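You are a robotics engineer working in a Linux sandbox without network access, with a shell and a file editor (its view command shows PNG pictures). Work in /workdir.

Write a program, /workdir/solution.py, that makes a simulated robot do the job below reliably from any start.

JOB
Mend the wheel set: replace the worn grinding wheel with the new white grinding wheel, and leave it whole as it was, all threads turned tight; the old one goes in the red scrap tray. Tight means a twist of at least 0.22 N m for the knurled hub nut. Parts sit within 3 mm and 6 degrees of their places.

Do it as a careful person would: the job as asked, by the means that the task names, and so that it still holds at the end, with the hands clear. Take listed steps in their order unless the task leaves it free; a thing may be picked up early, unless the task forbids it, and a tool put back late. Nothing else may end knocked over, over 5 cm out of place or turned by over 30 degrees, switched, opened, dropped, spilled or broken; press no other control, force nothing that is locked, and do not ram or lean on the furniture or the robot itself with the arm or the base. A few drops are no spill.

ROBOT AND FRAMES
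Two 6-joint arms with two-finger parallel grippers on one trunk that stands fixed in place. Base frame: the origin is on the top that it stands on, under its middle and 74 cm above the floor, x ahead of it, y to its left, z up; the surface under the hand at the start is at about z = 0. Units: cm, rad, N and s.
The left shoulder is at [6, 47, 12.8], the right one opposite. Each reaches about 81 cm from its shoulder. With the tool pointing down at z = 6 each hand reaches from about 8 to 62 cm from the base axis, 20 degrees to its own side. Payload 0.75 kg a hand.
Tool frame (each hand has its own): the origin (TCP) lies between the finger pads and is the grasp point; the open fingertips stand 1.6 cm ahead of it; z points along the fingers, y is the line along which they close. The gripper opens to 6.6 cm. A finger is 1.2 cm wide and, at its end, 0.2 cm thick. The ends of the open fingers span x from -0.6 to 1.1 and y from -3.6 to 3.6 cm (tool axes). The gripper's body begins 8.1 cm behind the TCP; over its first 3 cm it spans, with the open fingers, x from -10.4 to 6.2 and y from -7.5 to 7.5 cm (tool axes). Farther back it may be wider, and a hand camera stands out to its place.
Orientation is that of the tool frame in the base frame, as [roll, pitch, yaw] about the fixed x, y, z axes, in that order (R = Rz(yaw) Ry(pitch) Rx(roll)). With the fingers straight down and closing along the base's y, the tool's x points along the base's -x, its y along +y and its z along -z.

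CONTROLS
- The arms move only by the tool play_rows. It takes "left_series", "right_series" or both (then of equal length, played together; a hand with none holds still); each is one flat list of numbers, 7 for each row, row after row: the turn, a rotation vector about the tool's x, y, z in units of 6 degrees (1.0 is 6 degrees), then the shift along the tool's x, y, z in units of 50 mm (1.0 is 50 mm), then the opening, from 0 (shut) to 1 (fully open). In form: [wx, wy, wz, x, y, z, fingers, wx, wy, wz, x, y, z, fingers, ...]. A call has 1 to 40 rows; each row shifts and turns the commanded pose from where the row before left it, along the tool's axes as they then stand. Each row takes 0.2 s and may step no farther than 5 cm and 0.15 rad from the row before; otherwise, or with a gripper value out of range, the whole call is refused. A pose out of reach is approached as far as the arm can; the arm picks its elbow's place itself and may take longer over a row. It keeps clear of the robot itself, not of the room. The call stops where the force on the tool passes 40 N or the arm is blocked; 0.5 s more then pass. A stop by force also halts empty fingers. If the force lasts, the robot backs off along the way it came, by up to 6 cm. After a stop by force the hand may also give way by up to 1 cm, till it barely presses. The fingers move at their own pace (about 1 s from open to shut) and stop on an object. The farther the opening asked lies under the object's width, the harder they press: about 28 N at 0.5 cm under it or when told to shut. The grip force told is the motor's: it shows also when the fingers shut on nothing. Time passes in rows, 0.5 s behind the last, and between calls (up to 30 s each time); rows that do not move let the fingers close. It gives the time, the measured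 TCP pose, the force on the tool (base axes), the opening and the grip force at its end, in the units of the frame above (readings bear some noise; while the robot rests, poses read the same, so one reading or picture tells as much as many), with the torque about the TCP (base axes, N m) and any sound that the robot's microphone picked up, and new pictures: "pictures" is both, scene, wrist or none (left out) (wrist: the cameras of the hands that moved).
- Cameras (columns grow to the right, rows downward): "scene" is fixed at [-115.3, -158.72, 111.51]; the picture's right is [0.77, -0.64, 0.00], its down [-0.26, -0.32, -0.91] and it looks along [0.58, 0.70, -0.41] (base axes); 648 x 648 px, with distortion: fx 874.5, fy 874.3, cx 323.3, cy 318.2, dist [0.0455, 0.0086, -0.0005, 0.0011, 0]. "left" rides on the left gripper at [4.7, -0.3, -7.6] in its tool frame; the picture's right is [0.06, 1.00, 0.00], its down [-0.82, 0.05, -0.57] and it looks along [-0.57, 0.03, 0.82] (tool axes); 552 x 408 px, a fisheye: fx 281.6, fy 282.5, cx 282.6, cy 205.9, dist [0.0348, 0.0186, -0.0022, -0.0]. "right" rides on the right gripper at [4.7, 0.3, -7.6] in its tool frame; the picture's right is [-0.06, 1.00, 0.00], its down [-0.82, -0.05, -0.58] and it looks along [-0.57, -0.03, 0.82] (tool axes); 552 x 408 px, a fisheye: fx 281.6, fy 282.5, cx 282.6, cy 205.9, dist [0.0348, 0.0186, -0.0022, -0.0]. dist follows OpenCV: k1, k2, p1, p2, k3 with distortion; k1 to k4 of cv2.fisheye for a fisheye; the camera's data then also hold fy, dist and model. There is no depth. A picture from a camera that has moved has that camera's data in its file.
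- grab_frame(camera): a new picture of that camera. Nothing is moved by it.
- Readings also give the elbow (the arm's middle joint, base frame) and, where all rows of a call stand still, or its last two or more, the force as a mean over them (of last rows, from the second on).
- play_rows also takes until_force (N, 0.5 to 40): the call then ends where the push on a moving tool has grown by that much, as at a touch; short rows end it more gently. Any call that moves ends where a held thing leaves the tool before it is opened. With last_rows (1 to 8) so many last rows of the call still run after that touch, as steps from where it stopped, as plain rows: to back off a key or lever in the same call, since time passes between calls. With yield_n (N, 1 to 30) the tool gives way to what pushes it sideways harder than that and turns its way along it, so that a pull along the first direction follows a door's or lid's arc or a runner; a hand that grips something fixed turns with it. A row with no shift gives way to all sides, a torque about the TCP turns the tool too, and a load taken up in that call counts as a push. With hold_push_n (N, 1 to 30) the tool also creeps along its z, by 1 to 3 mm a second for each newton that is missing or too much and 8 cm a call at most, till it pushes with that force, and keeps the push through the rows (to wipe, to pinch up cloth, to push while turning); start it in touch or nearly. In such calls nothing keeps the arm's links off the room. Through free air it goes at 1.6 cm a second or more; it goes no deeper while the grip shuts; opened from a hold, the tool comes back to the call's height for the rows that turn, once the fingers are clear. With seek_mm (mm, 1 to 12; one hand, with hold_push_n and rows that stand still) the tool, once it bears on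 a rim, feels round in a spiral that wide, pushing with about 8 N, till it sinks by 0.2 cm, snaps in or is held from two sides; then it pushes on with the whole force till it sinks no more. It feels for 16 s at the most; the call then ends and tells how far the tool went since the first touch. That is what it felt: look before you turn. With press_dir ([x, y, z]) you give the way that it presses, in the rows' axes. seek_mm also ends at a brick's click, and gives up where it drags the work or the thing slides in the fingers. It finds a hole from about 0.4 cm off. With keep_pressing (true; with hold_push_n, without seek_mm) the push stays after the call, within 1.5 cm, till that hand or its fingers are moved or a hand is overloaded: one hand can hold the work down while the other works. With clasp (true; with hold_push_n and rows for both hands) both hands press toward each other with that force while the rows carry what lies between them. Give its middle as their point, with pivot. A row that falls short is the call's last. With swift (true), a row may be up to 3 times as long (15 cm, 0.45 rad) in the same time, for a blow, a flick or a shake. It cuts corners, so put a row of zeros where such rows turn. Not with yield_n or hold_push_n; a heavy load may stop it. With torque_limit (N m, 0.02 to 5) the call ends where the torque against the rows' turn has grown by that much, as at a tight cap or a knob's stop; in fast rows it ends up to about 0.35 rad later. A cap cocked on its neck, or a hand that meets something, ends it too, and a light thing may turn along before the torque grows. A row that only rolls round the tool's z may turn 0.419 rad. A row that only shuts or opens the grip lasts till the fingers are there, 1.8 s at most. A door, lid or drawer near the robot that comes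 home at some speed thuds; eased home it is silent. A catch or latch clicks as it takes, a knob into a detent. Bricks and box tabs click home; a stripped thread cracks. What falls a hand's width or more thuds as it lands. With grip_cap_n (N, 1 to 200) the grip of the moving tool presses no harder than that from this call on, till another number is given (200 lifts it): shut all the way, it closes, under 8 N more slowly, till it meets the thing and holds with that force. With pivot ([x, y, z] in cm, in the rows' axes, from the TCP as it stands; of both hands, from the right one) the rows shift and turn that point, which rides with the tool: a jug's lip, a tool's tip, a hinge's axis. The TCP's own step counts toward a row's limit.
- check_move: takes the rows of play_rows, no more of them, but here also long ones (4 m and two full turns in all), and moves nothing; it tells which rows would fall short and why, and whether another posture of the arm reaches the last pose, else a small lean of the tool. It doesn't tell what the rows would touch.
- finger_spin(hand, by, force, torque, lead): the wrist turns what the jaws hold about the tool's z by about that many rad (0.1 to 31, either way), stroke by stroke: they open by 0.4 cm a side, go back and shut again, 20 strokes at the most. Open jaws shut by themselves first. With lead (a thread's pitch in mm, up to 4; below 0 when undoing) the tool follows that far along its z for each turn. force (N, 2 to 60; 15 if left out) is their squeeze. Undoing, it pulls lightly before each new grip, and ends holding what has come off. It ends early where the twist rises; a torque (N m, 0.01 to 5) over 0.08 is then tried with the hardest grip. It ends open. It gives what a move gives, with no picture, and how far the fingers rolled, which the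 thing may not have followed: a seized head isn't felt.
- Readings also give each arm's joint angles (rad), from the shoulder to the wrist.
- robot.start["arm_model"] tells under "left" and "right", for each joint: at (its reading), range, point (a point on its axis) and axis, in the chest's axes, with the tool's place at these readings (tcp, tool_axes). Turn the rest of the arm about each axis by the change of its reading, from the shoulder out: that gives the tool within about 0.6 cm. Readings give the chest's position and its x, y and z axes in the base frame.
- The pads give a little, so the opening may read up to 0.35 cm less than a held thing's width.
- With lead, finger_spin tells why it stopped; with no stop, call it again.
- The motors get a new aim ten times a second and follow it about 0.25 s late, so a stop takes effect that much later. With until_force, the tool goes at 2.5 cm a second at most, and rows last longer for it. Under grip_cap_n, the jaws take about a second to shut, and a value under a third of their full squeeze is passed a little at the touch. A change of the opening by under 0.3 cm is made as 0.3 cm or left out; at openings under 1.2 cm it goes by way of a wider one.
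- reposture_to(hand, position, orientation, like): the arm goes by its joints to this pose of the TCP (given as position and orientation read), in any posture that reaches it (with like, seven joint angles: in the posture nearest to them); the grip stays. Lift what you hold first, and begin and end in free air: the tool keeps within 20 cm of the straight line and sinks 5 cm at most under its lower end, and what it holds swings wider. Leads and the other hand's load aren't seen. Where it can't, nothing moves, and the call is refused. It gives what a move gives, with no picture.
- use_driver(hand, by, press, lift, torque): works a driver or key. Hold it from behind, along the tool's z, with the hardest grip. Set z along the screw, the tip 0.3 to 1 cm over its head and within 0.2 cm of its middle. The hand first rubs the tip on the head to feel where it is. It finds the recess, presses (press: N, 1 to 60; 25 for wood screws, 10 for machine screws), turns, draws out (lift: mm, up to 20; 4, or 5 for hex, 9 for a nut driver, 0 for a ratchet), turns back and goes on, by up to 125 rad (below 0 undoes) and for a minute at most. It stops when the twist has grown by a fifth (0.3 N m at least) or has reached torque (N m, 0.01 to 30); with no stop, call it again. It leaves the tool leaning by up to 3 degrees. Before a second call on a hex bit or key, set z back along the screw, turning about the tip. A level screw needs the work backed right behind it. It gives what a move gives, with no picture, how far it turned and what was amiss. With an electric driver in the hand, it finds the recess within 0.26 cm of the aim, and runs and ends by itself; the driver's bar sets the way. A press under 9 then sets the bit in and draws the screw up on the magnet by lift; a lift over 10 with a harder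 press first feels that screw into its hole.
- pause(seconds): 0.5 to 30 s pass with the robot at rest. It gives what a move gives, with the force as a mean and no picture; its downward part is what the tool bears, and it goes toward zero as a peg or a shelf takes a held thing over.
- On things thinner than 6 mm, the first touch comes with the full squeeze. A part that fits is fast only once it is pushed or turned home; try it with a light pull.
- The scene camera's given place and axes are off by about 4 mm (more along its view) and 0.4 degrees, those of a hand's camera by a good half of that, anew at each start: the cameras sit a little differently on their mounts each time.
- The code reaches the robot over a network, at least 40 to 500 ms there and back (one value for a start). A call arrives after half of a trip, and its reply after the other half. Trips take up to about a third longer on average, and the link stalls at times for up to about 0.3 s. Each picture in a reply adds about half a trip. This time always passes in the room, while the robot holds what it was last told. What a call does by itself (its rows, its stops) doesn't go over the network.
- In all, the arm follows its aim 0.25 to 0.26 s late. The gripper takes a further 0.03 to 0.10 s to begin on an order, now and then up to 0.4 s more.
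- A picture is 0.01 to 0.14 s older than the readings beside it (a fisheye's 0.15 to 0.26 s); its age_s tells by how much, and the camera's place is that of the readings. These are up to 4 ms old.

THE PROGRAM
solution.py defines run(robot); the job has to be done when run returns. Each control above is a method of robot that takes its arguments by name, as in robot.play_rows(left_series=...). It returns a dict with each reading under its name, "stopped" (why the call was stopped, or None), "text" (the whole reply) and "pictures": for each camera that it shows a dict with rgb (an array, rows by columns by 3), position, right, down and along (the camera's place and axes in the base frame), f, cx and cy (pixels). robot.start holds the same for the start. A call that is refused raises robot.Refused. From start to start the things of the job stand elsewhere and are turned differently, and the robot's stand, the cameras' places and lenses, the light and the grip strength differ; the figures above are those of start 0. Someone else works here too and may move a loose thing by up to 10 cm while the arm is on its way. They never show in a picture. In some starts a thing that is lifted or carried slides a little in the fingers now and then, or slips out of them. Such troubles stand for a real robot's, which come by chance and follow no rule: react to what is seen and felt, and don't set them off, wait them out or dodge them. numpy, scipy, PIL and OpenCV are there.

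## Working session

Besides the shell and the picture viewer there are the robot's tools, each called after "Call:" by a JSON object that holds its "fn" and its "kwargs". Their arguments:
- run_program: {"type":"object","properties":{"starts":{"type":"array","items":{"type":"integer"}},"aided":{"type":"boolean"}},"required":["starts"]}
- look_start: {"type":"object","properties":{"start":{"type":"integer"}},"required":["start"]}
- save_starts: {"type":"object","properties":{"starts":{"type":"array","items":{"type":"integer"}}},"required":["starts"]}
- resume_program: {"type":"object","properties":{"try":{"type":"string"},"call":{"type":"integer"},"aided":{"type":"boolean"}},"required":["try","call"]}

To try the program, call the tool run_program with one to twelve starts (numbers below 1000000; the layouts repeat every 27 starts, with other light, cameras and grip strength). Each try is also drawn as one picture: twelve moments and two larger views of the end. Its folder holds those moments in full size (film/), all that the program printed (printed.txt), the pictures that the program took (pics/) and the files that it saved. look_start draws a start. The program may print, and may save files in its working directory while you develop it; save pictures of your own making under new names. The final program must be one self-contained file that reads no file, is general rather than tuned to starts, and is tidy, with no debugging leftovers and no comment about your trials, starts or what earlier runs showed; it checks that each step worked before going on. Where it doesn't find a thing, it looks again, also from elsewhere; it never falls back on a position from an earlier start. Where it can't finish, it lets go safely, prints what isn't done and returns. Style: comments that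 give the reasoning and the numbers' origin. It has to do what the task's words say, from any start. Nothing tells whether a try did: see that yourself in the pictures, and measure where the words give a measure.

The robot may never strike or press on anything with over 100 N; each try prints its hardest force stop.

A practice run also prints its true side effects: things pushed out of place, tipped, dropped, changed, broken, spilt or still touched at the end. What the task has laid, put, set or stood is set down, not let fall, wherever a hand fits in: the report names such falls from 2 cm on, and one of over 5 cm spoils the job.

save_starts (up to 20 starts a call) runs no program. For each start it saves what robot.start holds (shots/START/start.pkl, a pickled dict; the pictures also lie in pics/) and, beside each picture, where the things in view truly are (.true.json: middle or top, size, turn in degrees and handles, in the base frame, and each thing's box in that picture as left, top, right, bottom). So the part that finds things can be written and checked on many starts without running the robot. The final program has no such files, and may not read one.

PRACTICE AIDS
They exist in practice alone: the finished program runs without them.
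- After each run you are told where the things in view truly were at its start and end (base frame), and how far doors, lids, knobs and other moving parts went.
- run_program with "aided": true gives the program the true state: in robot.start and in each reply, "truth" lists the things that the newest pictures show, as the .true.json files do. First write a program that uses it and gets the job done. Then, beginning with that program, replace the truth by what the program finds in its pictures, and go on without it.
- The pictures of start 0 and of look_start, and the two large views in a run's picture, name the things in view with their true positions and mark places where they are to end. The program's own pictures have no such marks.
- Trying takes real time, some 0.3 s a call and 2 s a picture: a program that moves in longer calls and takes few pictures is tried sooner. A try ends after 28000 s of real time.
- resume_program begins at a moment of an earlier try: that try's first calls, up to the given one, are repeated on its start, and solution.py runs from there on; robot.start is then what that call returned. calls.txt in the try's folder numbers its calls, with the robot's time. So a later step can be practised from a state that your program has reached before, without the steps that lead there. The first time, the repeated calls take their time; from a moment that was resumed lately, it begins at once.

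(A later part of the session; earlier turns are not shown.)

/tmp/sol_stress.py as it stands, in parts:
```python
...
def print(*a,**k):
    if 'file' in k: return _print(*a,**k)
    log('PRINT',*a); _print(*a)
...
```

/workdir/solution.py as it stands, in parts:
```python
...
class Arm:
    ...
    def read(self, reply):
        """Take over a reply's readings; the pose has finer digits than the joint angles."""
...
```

Call:
{"fn": "run_program", "kwargs": {"starts": [1012,1013,1014,1015,1016,1017,1018,1019,1020,1021,1022,1023]}}

```text
start 1012: the program ran to its end; ended at 759 s after 469 calls; force stops 0; side effects: none; picture: runs/050_start1012/film.png
truly, at the start (base frame, cm): white grinding wheel middle [0.6, 21.0, 4.1], turned -82.0 degrees; pink grinding wheel middle [13.0, 2.5, 11.4], turned -90.0 degrees; steel flange middle [13.0, 2.5, 12.8], turned -90.0 degrees; brass thrust collar middle [13.0, 2.5, 14.4], turned -90.0 degrees; knurled hub nut middle [13.0, 2.5, 16.2], turned -90.0 degrees; worn grinding wheel middle [13.0, 2.5, 7.6], turned -90.0 degrees; scrap top [11.6, -24.2, 0.4], turned -80.0 degrees; wheel rest middle [28.0, 18.5, 2.3], turned -90.0 degrees; leaflet middle [50.3, 5.5, 13.3], turned -83.0 degrees; safety goggles middle [53.0, -41.5, 3.7], turned -110.0 degrees; wheel rest middle [14.0, 33.5, 2.3], turned -90.0 degrees; wheel rest middle [0.6, 21.0, 2.3], turned -107.0 degrees; red scrap tray middle [11.6, -24.2, 1.5], turned -80.0 degrees
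truly, at the end (base frame, cm): white grinding wheel middle [13.0, 2.5, 7.6], turned -79.0 degrees; pink grinding wheel middle [13.0, 2.5, 11.4], turned -54.0 degrees; steel flange middle [13.0, 2.5, 12.8], turned -135.0 degrees; brass thrust collar middle [13.0, 2.5, 14.4], turned -91.0 degrees; knurled hub nut middle [13.0, 2.5, 16.2], turned 42.0 degrees; worn grinding wheel middle [11.9, -25.5, 1.1], turned -105.0 degrees; scrap top [11.7, -24.2, 0.4], turned -80.0 degrees; wheel rest middle [14.0, 33.5, 2.3], turned -90.0 degrees; safety goggles middle [53.0, -41.5, 3.7], turned -110.0 degrees; wheel rest middle [28.0, 18.5, 2.3], turned -90.0 degrees; red scrap tray middle [11.7, -24.2, 1.5], turned -80.0 degrees
The nut went down by 4.2 turns and took a twist of 0.65 N m.
The white wheel is on, the nut is tight and the worn wheel lies in the scrap tray.

start 1013: the program ran to its end; ended at 778 s after 469 calls; force stops 0; side effects: none; picture: runs/050_start1013/film.png
truly, at the start (base frame, cm): white grinding wheel middle [1.9, 27.2, 4.1], turned -56.0 degrees; green wheel spacer middle [18.0, 7.5, 9.5], turned -90.0 degrees; pink grinding wheel middle [18.0, 7.5, 11.4], turned -90.0 degrees; steel flange middle [18.0, 7.5, 12.8], turned -90.0 degrees; brass thrust collar middle [18.0, 7.5, 14.4], turned -90.0 degrees; knurled hub nut middle [18.0, 7.5, 16.2], turned -90.0 degrees; worn grinding wheel middle [18.0, 7.5, 7.6], turned -90.0 degrees; scrap top [20.8, -27.3, 0.4], turned -106.0 degrees; wheel rest middle [33.0, 23.5, 2.3], turned -90.0 degrees; wheel rest middle [19.0, 38.5, 2.3], turned -90.0 degrees; leaflet middle [50.5, 8.5, 13.3], turned -87.0 degrees; red scrap tray middle [20.8, -27.3, 1.5], turned -106.0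 degrees; safety goggles middle [58.0, -36.5, 3.7], turned -110.0 degrees
truly, at the end (base frame, cm): white grinding wheel middle [18.0, 7.6, 7.6], turned 22.0 degrees; green wheel spacer middle [18.0, 7.5, 9.5], turned -89.0 degrees; pink grinding wheel middle [18.0, 7.5, 11.4], turned -81.0 degrees; steel flange middle [18.0, 7.5, 12.8], turned -90.0 degrees; brass thrust collar middle [18.0, 7.5, 14.4], turned -90.0 degrees; knurled hub nut middle [18.0, 7.5, 16.2], turned 64.0 degrees; worn grinding wheel middle [21.0, -25.9, 1.1], turned -83.0 degrees; scrap top [20.8, -27.3, 0.4], turned -106.0 degrees; wheel rest middle [19.0, 38.5, 2.3], turned -90.0 degrees; red scrap tray middle [20.8, -27.3, 1.5], turned -106.0 degrees; wheel rest middle [33.0, 23.5, 2.3], turned -90.0 degrees; safety goggles middle [58.0, -36.5, 3.7], turned -110.0 degrees; work gloves middle [58.3, 50.3, 1.3], turned -78.0 degrees; wheel rest middle [1.9, 27.2, 2.3], turned -81.0 degrees
The nut went down by 4.1 turns and took a twist of 0.61 N m.
The white wheel is on, the nut is tight and the worn wheel lies in the scrap tray.

start 1014: the program ran to its end; ended at 771 s after 485 calls; force stops 0; side effects: none; picture: runs/050_start1014/film.png
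truly, at the start (base frame, cm): white grinding wheel middle [0.6, 17.6, 4.1], turned -98.0 degrees; pink grinding wheel middle [13.0, 2.5, 11.4], turned -90.0 degrees; steel flange middle [13.0, 2.5, 12.8], turned -90.0 degrees; brass thrust collar middle [13.0, 2.5, 14.4], turned -90.0 degrees; knurled hub nut middle [13.0, 2.5, 16.2], turned -90.0 degrees; worn grinding wheel middle [13.0, 2.5, 7.6], turned -90.0 degrees; scrap top [4.9, -22.1, 0.4], turned -53.0 degrees; wheel rest middle [28.0, 18.5, 2.3], turned -90.0 degrees; leaflet middle [48.7, 0.6, 13.3], turned -101.0 degrees; safety goggles middle [53.0, -41.5, 3.7], turned -110.0 degrees; wheel rest middle [14.0, 33.5, 2.3], turned -90.0 degrees; wheel rest middle [0.6, 17.6, 2.3], turned -123.0 degrees
truly, at the end (base frame, cm): white grinding wheel middle [13.0, 2.6, 7.6], turned -45.0 degrees; green wheel spacer middle [13.0, 2.5, 9.5], turned -150.0 degrees; pink grinding wheel middle [13.0, 2.5, 11.4], turned -90.0 degrees; steel flange middle [13.0, 2.5, 12.8], turned -86.0 degrees; brass thrust collar middle [13.0, 2.5, 14.4], turned -60.0 degrees; knurled hub nut middle [13.0, 2.5, 16.2], turned 66.0 degrees; worn grinding wheel middle [5.0, -22.5, 1.1], turned -68.0 degrees; scrap top [4.9, -22.1, 0.4], turned -53.0 degrees; safety goggles middle [53.0, -41.5, 3.7], turned -110.0 degrees; wheel rest middle [14.0, 33.5, 2.3], turned -90.0 degrees; work gloves middle [53.3, 45.3, 1.3], turned -78.0 degrees; wheel rest middle [28.0, 18.5, 2.3], turned -90.0 degrees
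The nut went down by 4.2 turns and took a twist of 0.64 N m.
The white wheel is on, the nut is tight and the worn wheel lies in the scrap tray.

start 1015: the program ran to its end; ended at 765 s after 483 calls; force stops 0; side effects: none; picture: runs/050_start1015/film.png
truly, at the start (base frame, cm): white grinding wheel middle [15.1, 23.3, 4.1], turned -70.0 degrees; green wheel spacer middle [18.0, 7.5, 9.5], turned -90.0 degrees; pink grinding wheel middle [18.0, 7.5, 11.4], turned -90.0 degrees; steel flange middle [18.0, 7.5, 12.8], turned -90.0 degrees; brass thrust collar middle [18.0, 7.5, 14.4], turned -90.0 degrees; knurled hub nut middle [18.0, 7.5, 16.2], turned -90.0 degrees; worn grinding wheel middle [18.0, 7.5, 7.6], turned -90.0 degrees; scrap top [22.9, -28.3, 0.4], turned -92.0 degrees; wheel rest middle [33.0, 23.5, 2.3], turned -90.0 degrees; wheel rest middle [15.1, 23.3, 2.3], turned -95.0 degrees; leaflet middle [52.8, 3.1, 13.3], turned -94.0 degrees; red scrap tray middle [22.9, -28.3, 1.5], turned -92.0 degrees; safety goggles middle [58.0, -36.5, 3.7], turned -110.0 degrees; wheel rest middle [19.0, 38.5, 2.3], turned -90.0 degrees
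truly, at the end (base frame, cm): white grinding wheel middle [18.0, 7.5, 7.6], turned -87.0 degrees; green wheel spacer middle [18.0, 7.5, 9.5], turned -90.0 degrees; pink grinding wheel middle [18.0, 7.5, 11.4], turned -135.0 degrees; steel flange middle [18.0, 7.5, 12.8], turned -89.0 degrees; brass thrust collar middle [18.0, 7.5, 14.4], turned -119.0 degrees; knurled hub nut middle [18.0, 7.5, 16.2], turned 58.0 degrees; worn grinding wheel middle [23.1, -27.0, 1.1], turned -92.0 degrees; scrap top [22.9, -28.2, 0.4], turned -92.0 degrees; wheel rest middle [19.0, 38.5, 2.3], turned -90.0 degrees; red scrap tray middle [22.9, -28.2, 1.5], turned -92.0 degrees; wheel rest middle [33.0, 23.5, 2.3], turned -90.0 degrees; wheel rest middle [15.1, 23.3, 2.3], turned -95.0 degrees; safety goggles middle [58.0, -36.5, 3.7], turned -110.0 degrees; work gloves middle [58.3, 50.3, 1.3], turned -78.0 degrees
Trying again, since the worn wheel did not come up.
The nut went down by 4.1 turns and took a twist of 0.67 N m.
The white wheel is on, the nut is tight and the worn wheel lies in the scrap tray.

start 1016: the program ran to its end; ended at 772 s after 445 calls; force stops 0; side effects: none; picture: runs/050_start1016/film.png
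truly, at the start (base frame, cm): white grinding wheel middle [27.4, -10.2, 4.1], turned 138.0 degrees; green wheel spacer middle [12.0, 2.5, 9.5], turned 90.0 degrees; pink grinding wheel middle [12.0, 2.5, 11.4], turned 90.0 degrees; steel flange middle [12.0, 2.5, 12.8], turned 90.0 degrees; brass thrust collar middle [12.0, 2.5, 14.4], turned 90.0 degrees; knurled hub nut middle [12.0, 2.5, 16.2], turned 90.0 degrees; worn grinding wheel middle [12.0, 2.5, 7.6], turned 90.0 degrees; scrap top [22.4, 22.4, 0.4], turned 99.0 degrees; red scrap tray middle [22.4, 22.4, 1.5], turned 99.0 degrees; wheel rest middle [11.0, -28.5, 2.3], turned 90.0 degrees; wheel rest middle [27.4, -10.2, 2.3], turned 113.0 degrees
truly, at the end (base frame, cm): white grinding wheel middle [12.0, 2.4, 7.6], turned 157.0 degrees; green wheel spacer middle [11.9, 2.5, 9.5], turned 135.0 degrees; pink grinding wheel middle [12.0, 2.5, 11.4], turned 98.0 degrees; steel flange middle [12.0, 2.5, 12.8], turned 76.0 degrees; brass thrust collar middle [12.0, 2.5, 14.4], turned 120.0 degrees; knurled hub nut middle [12.0, 2.5, 16.2], turned -91.0 degrees; worn grinding wheel middle [23.7, 22.9, 1.1], turned 165.0 degrees; scrap top [22.4, 22.4, 0.4], turned 99.0 degrees; wheel rest middle [11.0, -28.5, 2.3], turned 90.0 degrees; red scrap tray middle [22.4, 22.4, 1.5], turned 99.0 degrees
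The nut went down by 4.1 turns and took a twist of 0.71 N m.
The white wheel is on, the nut is tight and the worn wheel lies in the scrap tray.

start 1017: the program ran to its end; ended at 748 s after 462 calls; force stops 0; side effects: none; picture: runs/050_start1017/film.png
truly, at the start (base frame, cm): white grinding wheel middle [6.7, 17.1, 4.1], turned -63.0 degrees; green wheel spacer middle [13.0, 2.5, 9.5], turned -90.0 degrees; pink grinding wheel middle [13.0, 2.5, 11.4], turned -90.0 degrees; steel flange middle [13.0, 2.5, 12.8], turned -90.0 degrees; brass thrust collar middle [13.0, 2.5, 14.4], turned -90.0 degrees; knurled hub nut middle [13.0, 2.5, 16.2], turned -90.0 degrees; worn grinding wheel middle [13.0, 2.5, 7.6], turned -90.0 degrees; scrap top [22.0, -23.9, 0.4], turned -96.0 degrees; wheel rest middle [28.0, 18.5, 2.3], turned -90.0 degrees; red scrap tray middle [22.0, -23.9, 1.5], turned -96.0 degrees; leaflet middle [50.3, -4.4, 13.3], turned -98.0 degrees; wheel rest middle [6.7, 17.1, 2.3], turned -88.0 degrees; wheel rest middle [14.0, 33.5, 2.3], turned -90.0 degrees
truly, at the end (base frame, cm): white grinding wheel middle [13.0, 2.5, 7.6], turned -72.0 degrees; green wheel spacer middle [13.0, 2.5, 9.5], turned -148.0 degrees; pink grinding wheel middle [13.0, 2.5, 11.4], turned -104.0 degrees; steel flange middle [13.0, 2.5, 12.8], turned -60.0 degrees; brass thrust collar middle [13.0, 2.5, 14.4], turned -135.0 degrees; knurled hub nut middle [13.0, 2.5, 16.2], turned 84.0 degrees; worn grinding wheel middle [22.7, -23.9, 1.1], turned -164.0 degrees; scrap top [22.0, -23.9, 0.4], turned -96.0 degrees; safety goggles middle [53.0, -41.5, 3.7], turned -110.0 degrees; wheel rest middle [14.0, 33.5, 2.3], turned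 -90.0 degrees; red scrap tray middle [22.0, -23.9, 1.5], turned -96.0 degrees; work gloves middle [53.2, 45.3, 1.3], turned -78.0 degrees; wheel rest middle [28.0, 18.6, 2.3], turned -90.0 degrees
The nut went down by 4.1 turns and took a twist of 0.54 N m.
The white wheel is on, the nut is tight and the worn wheel lies in the scrap tray.

start 1018: the program ran to its end; ended at 829 s after 516 calls; force stops 0; side effects: none; picture: runs/050_start1018/film.png
truly, at the start (base frame, cm): white grinding wheel middle [15.7, -15.6, 4.1], turned 99.0 degrees; green wheel spacer middle [12.0, 2.5, 9.5], turned 90.0 degrees; pink grinding wheel middle [12.0, 2.5, 11.4], turned 90.0 degrees; steel flange middle [12.0, 2.5, 12.8], turned 90.0 degrees; brass thrust collar middle [12.0, 2.5, 14.4], turned 90.0 degrees; knurled hub nut middle [12.0, 2.5, 16.2], turned 90.0 degrees; worn grinding wheel middle [12.0, 2.5, 7.6], turned 90.0 degrees; scrap top [8.4, 23.1, 0.4], turned 103.0 degrees; red scrap tray middle [8.4, 23.1, 1.5], turned 103.0 degrees; wheel rest middle [11.0, -28.5, 2.3], turned 90.0 degrees
truly, at the end (base frame, cm): white grinding wheel middle [12.0, 2.5, 7.6], turned 96.0 degrees; green wheel spacer middle [12.0, 2.5, 9.5], turned 15.0 degrees; pink grinding wheel middle [12.0, 2.5, 11.4], turned 90.0 degrees; steel flange middle [12.0, 2.5, 12.8], turned 91.0 degrees; brass thrust collar middle [12.0, 2.5, 14.4], turned 90.0 degrees; knurled hub nut middle [12.0, 2.5, 16.2], turned -145.0 degrees; worn grinding wheel middle [8.9, 23.8, 1.1], turned 83.0 degrees; scrap top [8.4, 23.2, 0.4], turned 103.0 degrees; wheel rest middle [11.0, -28.5, 2.3], turned 90.0 degrees; red scrap tray middle [8.4, 23.2, 1.5], turned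 103.0 degrees
The nut went down by 4.1 turns and took a twist of 0.72 N m.
The white wheel is on, the nut is tight and the worn wheel lies in the scrap tray.

start 1019: the program ran to its end; ended at 788 s after 479 calls; force stops 0; side effects: none; picture: runs/050_start1019/film.png
truly, at the start (base frame, cm): white grinding wheel middle [1.0, 15.4, 4.1], turned -96.0 degrees; green wheel spacer middle [18.0, 7.5, 9.5], turned -90.0 degrees; pink grinding wheel middle [18.0, 7.5, 11.4], turned -90.0 degrees; steel flange middle [18.0, 7.5, 12.8], turned -90.0 degrees; brass thrust collar middle [18.0, 7.5, 14.4], turned -90.0 degrees; knurled hub nut middle [18.0, 7.5, 16.2], turned -90.0 degrees; worn grinding wheel middle [18.0, 7.5, 7.6], turned -90.0 degrees; scrap top [14.3, -18.8, 0.4], turned -78.0 degrees; wheel rest middle [33.0, 23.5, 2.3], turned -90.0 degrees; wheel rest middle [19.0, 38.5, 2.3], turned -90.0 degrees; leaflet middle [53.4, 7.9, 13.3], turned -80.0 degrees; safety goggles middle [58.0, -36.5, 3.7], turned -110.0 degrees
truly, at the end (base frame, cm): white grinding wheel middle [18.0, 7.5, 7.6], turned -64.0 degrees; green wheel spacer middle [18.0, 7.5, 9.5], turned -89.0 degrees; pink grinding wheel middle [18.0, 7.5, 11.4], turned -90.0 degrees; steel flange middle [18.0, 7.5, 12.8], turned -180.0 degrees; brass thrust collar middle [18.0, 7.5, 14.4], turned -64.0 degrees; knurled hub nut middle [18.0, 7.5, 16.2], turned 59.0 degrees; worn grinding wheel middle [13.8, -18.6, 1.1], turned -90.0 degrees; scrap top [14.3, -18.8, 0.4], turned -78.0 degrees; wheel rest middle [19.0, 38.5, 2.3], turned -90.0 degrees; wheel rest middle [33.0, 23.5, 2.3], turned -90.0 degrees; safety goggles middle [58.0, -36.5, 3.7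], turned -110.0 degrees; work gloves middle [58.3, 50.3, 1.3], turned -78.0 degrees; red scrap tray middle [14.3, -18.8, 1.5], turned -78.0 degrees
Trying again, since the collar did not come up.
The nut went down by 4.1 turns and took a twist of 0.69 N m.
The white wheel is on, the nut is tight and the worn wheel lies in the scrap tray.

start 1020: the program ran to its end; ended at 835 s after 532 calls; force stops 0; side effects: none; picture: runs/050_start1020/film.png
truly, at the start (base frame, cm): white grinding wheel middle [20.5, -8.9, 4.1], turned 135.0 degrees; pink grinding wheel middle [12.0, 2.5, 11.4], turned 90.0 degrees; steel flange middle [12.0, 2.5, 12.8], turned 90.0 degrees; brass thrust collar middle [12.0, 2.5, 14.4], turned 90.0 degrees; knurled hub nut middle [12.0, 2.5, 16.2], turned 90.0 degrees; worn grinding wheel middle [12.0, 2.5, 7.6], turned 90.0 degrees; scrap top [19.8, 26.2, 0.4], turned 104.0 degrees; red scrap tray middle [19.8, 26.2, 1.5], turned 104.0 degrees; wheel rest middle [11.0, -28.5, 2.3], turned 90.0 degrees
truly, at the end (base frame, cm): white grinding wheel middle [12.0, 2.5, 7.6], turned 134.0 degrees; pink grinding wheel middle [12.0, 2.5, 11.4], turned 106.0 degrees; steel flange middle [12.0, 2.5, 12.8], turned 173.0 degrees; brass thrust collar middle [12.0, 2.5, 14.4], turned 75.0 degrees; knurled hub nut middle [12.0, 2.5, 16.2], turned -118.0 degrees; worn grinding wheel middle [18.8, 26.0, 1.1], turned 150.0 degrees; scrap top [19.8, 26.2, 0.4], turned 104.0 degrees; red scrap tray middle [19.8, 26.2, 1.5], turned 104.0 degrees; wheel rest middle [11.0, -28.5, 2.3], turned 90.0 degrees
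Trying again, since the spacer is not in the fingers.
Trying again, since the flange did not come up.
The nut went down by 4.1 turns and took a twist of 0.63 N m.
The white wheel is on, the nut is tight and the worn wheel lies in the scrap tray.

start 1021: the program ran to its end; ended at 884 s after 457 calls; force stops 0; side effects: none; picture: runs/050_start1021/film.png
truly, at the start (base frame, cm): white grinding wheel middle [27.1, -7.1, 4.1], turned 120.0 degrees; pink grinding wheel middle [12.0, 2.5, 11.4], turned 90.0 degrees; steel flange middle [12.0, 2.5, 12.8], turned 90.0 degrees; brass thrust collar middle [12.0, 2.5, 14.4], turned 90.0 degrees; knurled hub nut middle [12.0, 2.5, 16.2], turned 90.0 degrees; worn grinding wheel middle [12.0, 2.5, 7.6], turned 90.0 degrees; scrap top [11.2, 23.1, 0.4], turned 83.0 degrees; red scrap tray middle [11.2, 23.1, 1.5], turned 83.0 degrees; wheel rest middle [11.0, -28.5, 2.3], turned 90.0 degrees
truly, at the end (base frame, cm): white grinding wheel middle [12.0, 2.5, 7.6], turned 155.0 degrees; pink grinding wheel middle [12.0, 2.5, 11.4], turned 105.0 degrees; steel flange middle [12.0, 2.5, 12.8], turned 76.0 degrees; brass thrust collar middle [12.0, 2.5, 14.4], turned 75.0 degrees; knurled hub nut middle [12.0, 2.5, 16.2], turned -130.0 degrees; worn grinding wheel middle [10.7, 23.3, 1.1], turned 66.0 degrees; scrap top [11.2, 23.1, 0.4], turned 83.0 degrees; wheel rest middle [11.0, -28.5, 2.3], turned 90.0 degrees; red scrap tray middle [11.2, 23.1, 1.5], turned 83.0 degrees
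The nut went down by 4.1 turns and took a twist of 0.57 N m.
The white wheel is on, the nut is tight and the worn wheel lies in the scrap tray.

start 1022: the program ran to its end; ended at 866 s after 491 calls; force stops 0; side effects: none; picture: runs/050_start1022/film.png
truly, at the start (base frame, cm): white grinding wheel middle [10.7, 18.3, 4.1], turned -55.0 degrees; green wheel spacer middle [13.0, 2.5, 9.5], turned -90.0 degrees; pink grinding wheel middle [13.0, 2.5, 11.4], turned -90.0 degrees; steel flange middle [13.0, 2.5, 12.8], turned -90.0 degrees; brass thrust collar middle [13.0, 2.5, 14.4], turned -90.0 degrees; knurled hub nut middle [13.0, 2.5, 16.2], turned -90.0 degrees; worn grinding wheel middle [13.0, 2.5, 7.6], turned -90.0 degrees; scrap top [14.2, -22.1, 0.4], turned -116.0 degrees; wheel rest middle [28.0, 18.5, 2.3], turned -90.0 degrees; leaflet middle [48.4, -6.5, 13.3], turned -83.0 degrees; wheel rest middle [10.7, 18.3, 2.3], turned -80.0 degrees; red scrap tray middle [14.2, -22.1, 1.5], turned -116.0 degrees; wheel rest middle [14.0, 33.5, 2.3], turned -90.0 degrees
truly, at the end (base frame, cm): white grinding wheel middle [13.0, 2.5, 7.6], turned -63.0 degrees; green wheel spacer middle [13.0, 2.5, 9.5], turned -75.0 degrees; pink grinding wheel middle [13.0, 2.5, 11.4], turned -128.0 degrees; steel flange middle [13.0, 2.5, 12.8], turned -31.0 degrees; brass thrust collar middle [13.0, 2.5, 14.4], turned -90.0 degrees; knurled hub nut middle [13.0, 2.5, 16.2], turned 94.0 degrees; worn grinding wheel middle [15.2, -23.1, 1.1], turned -84.0 degrees; scrap top [14.2, -22.1, 0.4], turned -116.0 degrees; safety goggles middle [53.0, -41.5, 3.7], turned -110.0 degrees; wheel rest middle [14.0, 33.5, 2.3], turned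 -90.0 degrees; work gloves middle [53.3, 45.3, 1.3], turned -78.0 degrees; red scrap tray middle [14.2, -22.1, 1.5], turned -116.0 degrees; wheel rest middle [28.0, 18.5, 2.3], turned -90.0 degrees
The nut went down by 4.1 turns and took a twist of 0.57 N m.
The white wheel is on, the nut is tight and the worn wheel lies in the scrap tray.

start 1023: the program ran to its end; ended at 772 s after 447 calls; force stops 0; side effects: none; picture: runs/050_start1023/film.png
truly, at the start (base frame, cm): white grinding wheel middle [30.9, -8.1, 4.1], turned 108.0 degrees; pink grinding wheel middle [12.0, 2.5, 11.4], turned 90.0 degrees; steel flange middle [12.0, 2.5, 12.8], turned 90.0 degrees; brass thrust collar middle [12.0, 2.5, 14.4], turned 90.0 degrees; knurled hub nut middle [12.0, 2.5, 16.2], turned 90.0 degrees; worn grinding wheel middle [12.0, 2.5, 7.6], turned 90.0 degrees; scrap top [17.7, 22.8, 0.4], turned 94.0 degrees; red scrap tray middle [17.7, 22.8, 1.5], turned 94.0 degrees; wheel rest middle [11.0, -28.5, 2.3], turned 90.0 degrees
truly, at the end (base frame, cm): white grinding wheel middle [12.0, 2.5, 7.6], turned 154.0 degrees; pink grinding wheel middle [12.0, 2.5, 11.4], turned 98.0 degrees; steel flange middle [12.0, 2.5, 12.8], turned 31.0 degrees; brass thrust collar middle [12.0, 2.5, 14.4], turned 90.0 degrees; knurled hub nut middle [12.0, 2.5, 16.2], turned 99.0 degrees; worn grinding wheel middle [18.2, 22.9, 1.1], turned 134.0 degrees; scrap top [17.7, 22.8, 0.4], turned 94.0 degrees; wheel rest middle [11.0, -28.5, 2.3], turned 90.0 degrees; red scrap tray middle [17.7, 22.8, 1.5], turned 94.0 degrees
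The nut went down by 4.1 turns and took a twist of 0.52 N m.
The white wheel is on, the nut is tight and the worn wheel lies in the scrap tray.
```

View /workdir/runs/050_start1020/film.png

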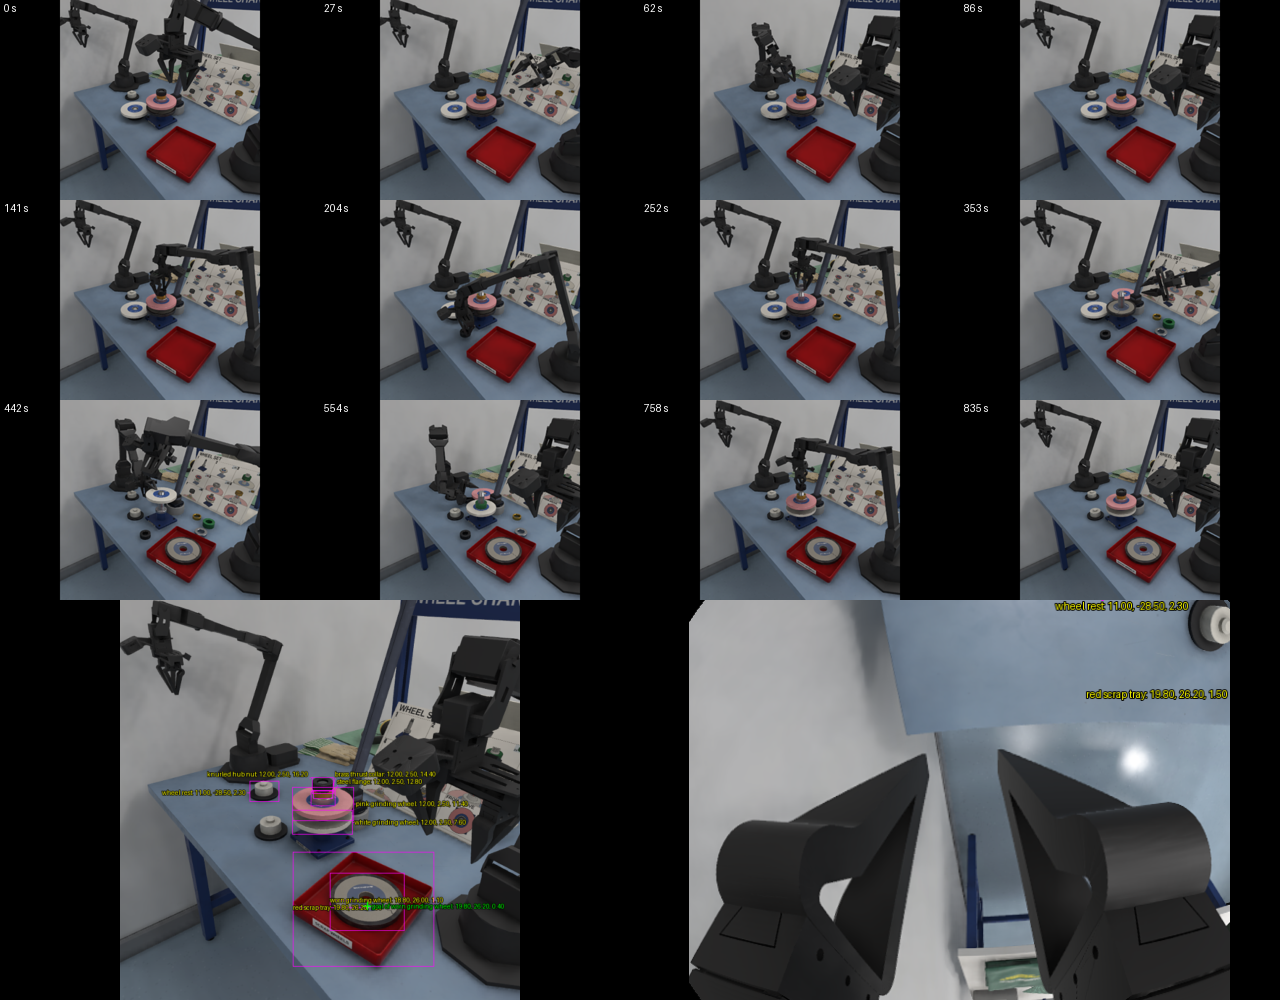

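```bash
cd /workdir; for r in 048_start174 048_start176 048_start182 046_start170; do echo == $r; grep -v "search\|check_move\|  roll" runs/$r/log.txt | grep -B14 "did not come up" | sed 's/  */ /g' | cut -c1-150; done
```

```text
== 048_start174
#389 628s ease left True z 8.26 lag [-0.06 -0.01 -0.14] gap 5.69 true [12.2 27.9 7.3] tilt 0
#393 634s grip [-0.35 0.01 2.1 ] [ 0. 0. -57.3] flange [17.05 7.42 17.97] err [-0.01 -0.1 -0.23] tilt 0.4/1 true [17.8, 7.4, 19.0] slack [-0.03 -0.04 
#393 634s LOWER flange [17.27 7.62 12. ] bearing 60 clear 2.5 [ 1.31 0.19 1.41 -0.03 1.5 -0.78]
#397 642s wriggle 0.3 True z 17.89 lag [ 0.05 -0.06 -0.17] gap 5.69 true [ 0.1 0.1 16.8] tilt 0
#399 648s wriggle 0.3 True z 15.92 lag [ 0.02 -0.11 -0.08] gap 5.69 true [ 0. 0. 14.9] tilt 1
#400 649s ease left True z 14.19 lag [-0.04 -0.1 0. ] gap 5.69 true [ 0. 0. 13.1] tilt 1
#404 653s refind True flange [17.31 7.6 12. ] err [ 0.04 -0.01 0. ] tilt 0.0/0 true [18.0, 7.5, 12.8]
#404 653s saved s12
#404 653s PICK collar left bearing 210 roll 0 clear 2.0 [ 0.96 0.44 1.44 -0.04 1.23 1.49]
#409 659s refind True collar [33.25 9.58 -0. ] err [-0.01 0.07 -0.05] tilt 0.0/0 true [34.0, 9.4, 0.8]
#411 659s TRUTH brass thrust collar [34. 9.4 0.9] -> [39. 4.8 0.8] 0
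#412 660s TRUTH brass thrust collar [39. 4.8 0.8] -> [40. 3.9 0.8] 0
#412 662s ease left True z 2.28 lag [0.01 0.05 0.02] gap 6.59 
#413 663s ease left True z 1.94 lag [0.01 0.01 0.04] gap 6.59 
#416 667s PRINT Trying again, since the collar did not come up.
== 048_start176
#220 344s refind True rest [32.92 23.59 -0. ] err [-0.06 0.04 -0. ] tilt 0.0/0 true [33.0, 23.5, 2.3]
#220 344s LOWER pink wheel [32.92 23.59 3.4 ] bearing 105 clear 2.5 [-0.24 -0.32 2.56 1.27 1.32 -0.64]
#222 346s TRUTH pink grinding wheel [32.9 23.5 6.1] -> [32.7 23.5 4.8] 14
#222 348s ease left True z 5.99 lag [-0.25 -0.06 0.06] gap 1.28 true [14.7 16. 4.8] tilt 14
#223 348s TRUTH pink grinding wheel [32.7 23.5 4.8] -> [32.7 23.7 4.1] 0
#227 356s refind True pink wheel [32.58 23.89 3.4 ] err [-0.1 0.15 -0.05] tilt 0.0/0 true [32.7, 23.7, 4.1]
#227 356s saved s06
#227 356s PICK spacer left bearing 105 roll 0 clear 2.5 [ 1.3 0.19 1.39 -0.03 1.54 -0.03]
#233 365s ease left True z 12.20 lag [0.13 0.04 0. ] gap 6.6 
#234 366s ease left True z 10.82 lag [0.12 0.03 0.02] gap 6.6 
#235 368s DROP spacer hand before call [-0.02 -0.02 10.79]
#236 370s ease left False z 11.99 lag [0. 0. 0.] gap 5.65 true [0. 0. 9.5] tilt 0
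#237 371s nudge [ 0.04 -0.04 1.14]
#237 371s ease left False z 11.94 lag [ 0.04 -0.04 1.14] gap 5.65 true [ 0. -0.1 9.5] tilt 0
#239 375s PRINT Trying again, since the spacer did not come up.
== 048_start182
#387 700s DROP flange hand before call [ 9.93 28.07 5.22]
#388 700s TRUTH steel flange [28.3 35.4 4.2] -> [28.3 35.4 0.8] 0
#388 703s ease left False z 6.87 lag [0. 0. 0.] gap 0.0 true [10.3 27.9 0.8] tilt 0
#391 706s PRINT Trying again, since the flange is not in the fingers.
#392 706s LOCATE flange [28.1 35.8 4.97] err [-0.32 0.18 4.97] tilt 0.1/0 true [28.3, 35.4, 0.8]
#399 715s refind False tray [ 14.49 -19.09 -0. ] err [ 0.08 -0.51 -0. ] tilt 0.0/0 true [14.3, -18.8, 1.5]
#399 715s fits 0.33 2 None flange [28.15 35.72 -0. ] err [-0.27 0.1 -0. ] tilt 0.0/0 true [28.3, 35.4, 0.8]
#399 715s fits 0.08 2 None flange [28.09 35.44 2.9 ] err [-1.03 0.21 2.1 ] tilt 90.0/0 true [28.3, 35.4, 0.8]
#399 715s LOCATED flange [28.15 35.72 -0. ] err [-0.27 0.1 -0. ] tilt 0.0/0 true [28.3, 35.4, 0.8] None
#399 715s PICK flange left bearing 180 roll 0 clear 2.0 [ 0.47 -0.24 2.32 0.04 1.04 0.46]
#404 723s refind True flange [28.15 35.73 -0. ] err [-0.27 0.11 -0. ] tilt 0.0/0 true [28.3, 35.4, 0.8]
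#406 723s TRUTH steel flange [28.3 35.4 0.8] -> [34.7 34.9 0.8] 0
#407 727s ease left True z 2.33 lag [0.08 0.05 0.05] gap 6.61 
#408 728s ease left True z 1.90 lag [ 0.08 0.02 -0. ] gap 6.61 
#411 733s PRINT Trying again, since the flange did not come up.
== 046_start170
#201 333s refind True rest [33.08 23.44 -0. ] err [-0.02 -0.09 -0. ] tilt 0.0/0 true [33.0, 23.5, 2.3]
#201 333s LOWER pink wheel [33.08 23.44 3.4 ] bearing 75 clear 2.5 [-0.16 0.15 2.03 1.09 1.68 -0.7 ]
#203 335s TRUTH pink grinding wheel [33.1 23.4 6.1] -> [33.1 23.4 4.7] 14
#203 337s ease left True z 6.03 lag [ 0.11 -0.08 0.03] gap 1.3 true [15.1 15.9 4.7] tilt 14
#204 337s TRUTH pink grinding wheel [33.1 23.4 4.7] -> [33.1 23.7 4.1] 0
#208 346s refind True pink wheel [33.26 23.66 3.4 ] err [ 0.05 -0.06 -0.05] tilt 0.0/0 true [33.1, 23.7, 4.1]
#208 346s saved s06
#208 346s PICK spacer left bearing 0 roll 0 clear 2.5 [ 1.26 0.18 1.4 0.05 1.57 -1.86]
#214 357s ease left True z 12.08 lag [ 0.04 0.02 -0.12] gap 6.6 
#215 359s ease left True z 10.77 lag [-0.01 0.08 -0.03] gap 6.6 
#216 360s DROP spacer hand before call [ 0.01 0.06 10.76]
#217 363s ease left False z 12.06 lag [0. 0. 0.] gap 5.71 true [0. 0. 9.5] tilt 0
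#218 364s nudge [ 0.05 -0. 1.18]
#218 364s ease left False z 11.98 lag [ 0.05 -0. 1.18] gap 5.71 true [0. 0. 9.5] tilt 0
#220 368s PRINT Trying again, since the spacer did not come up.
```

```bash
cd /workdir && cmp solution.py old/clean_050.py && echo SAME && wc -l solution.py && python3 -c "import ast;ast.parse(open('solution.py').read());print('parses')" && grep -nE "truth|open\(|pickle|imwrite|\.save\(" solution.py | head
```

```text
SAME
2061 solution.py
parses
```

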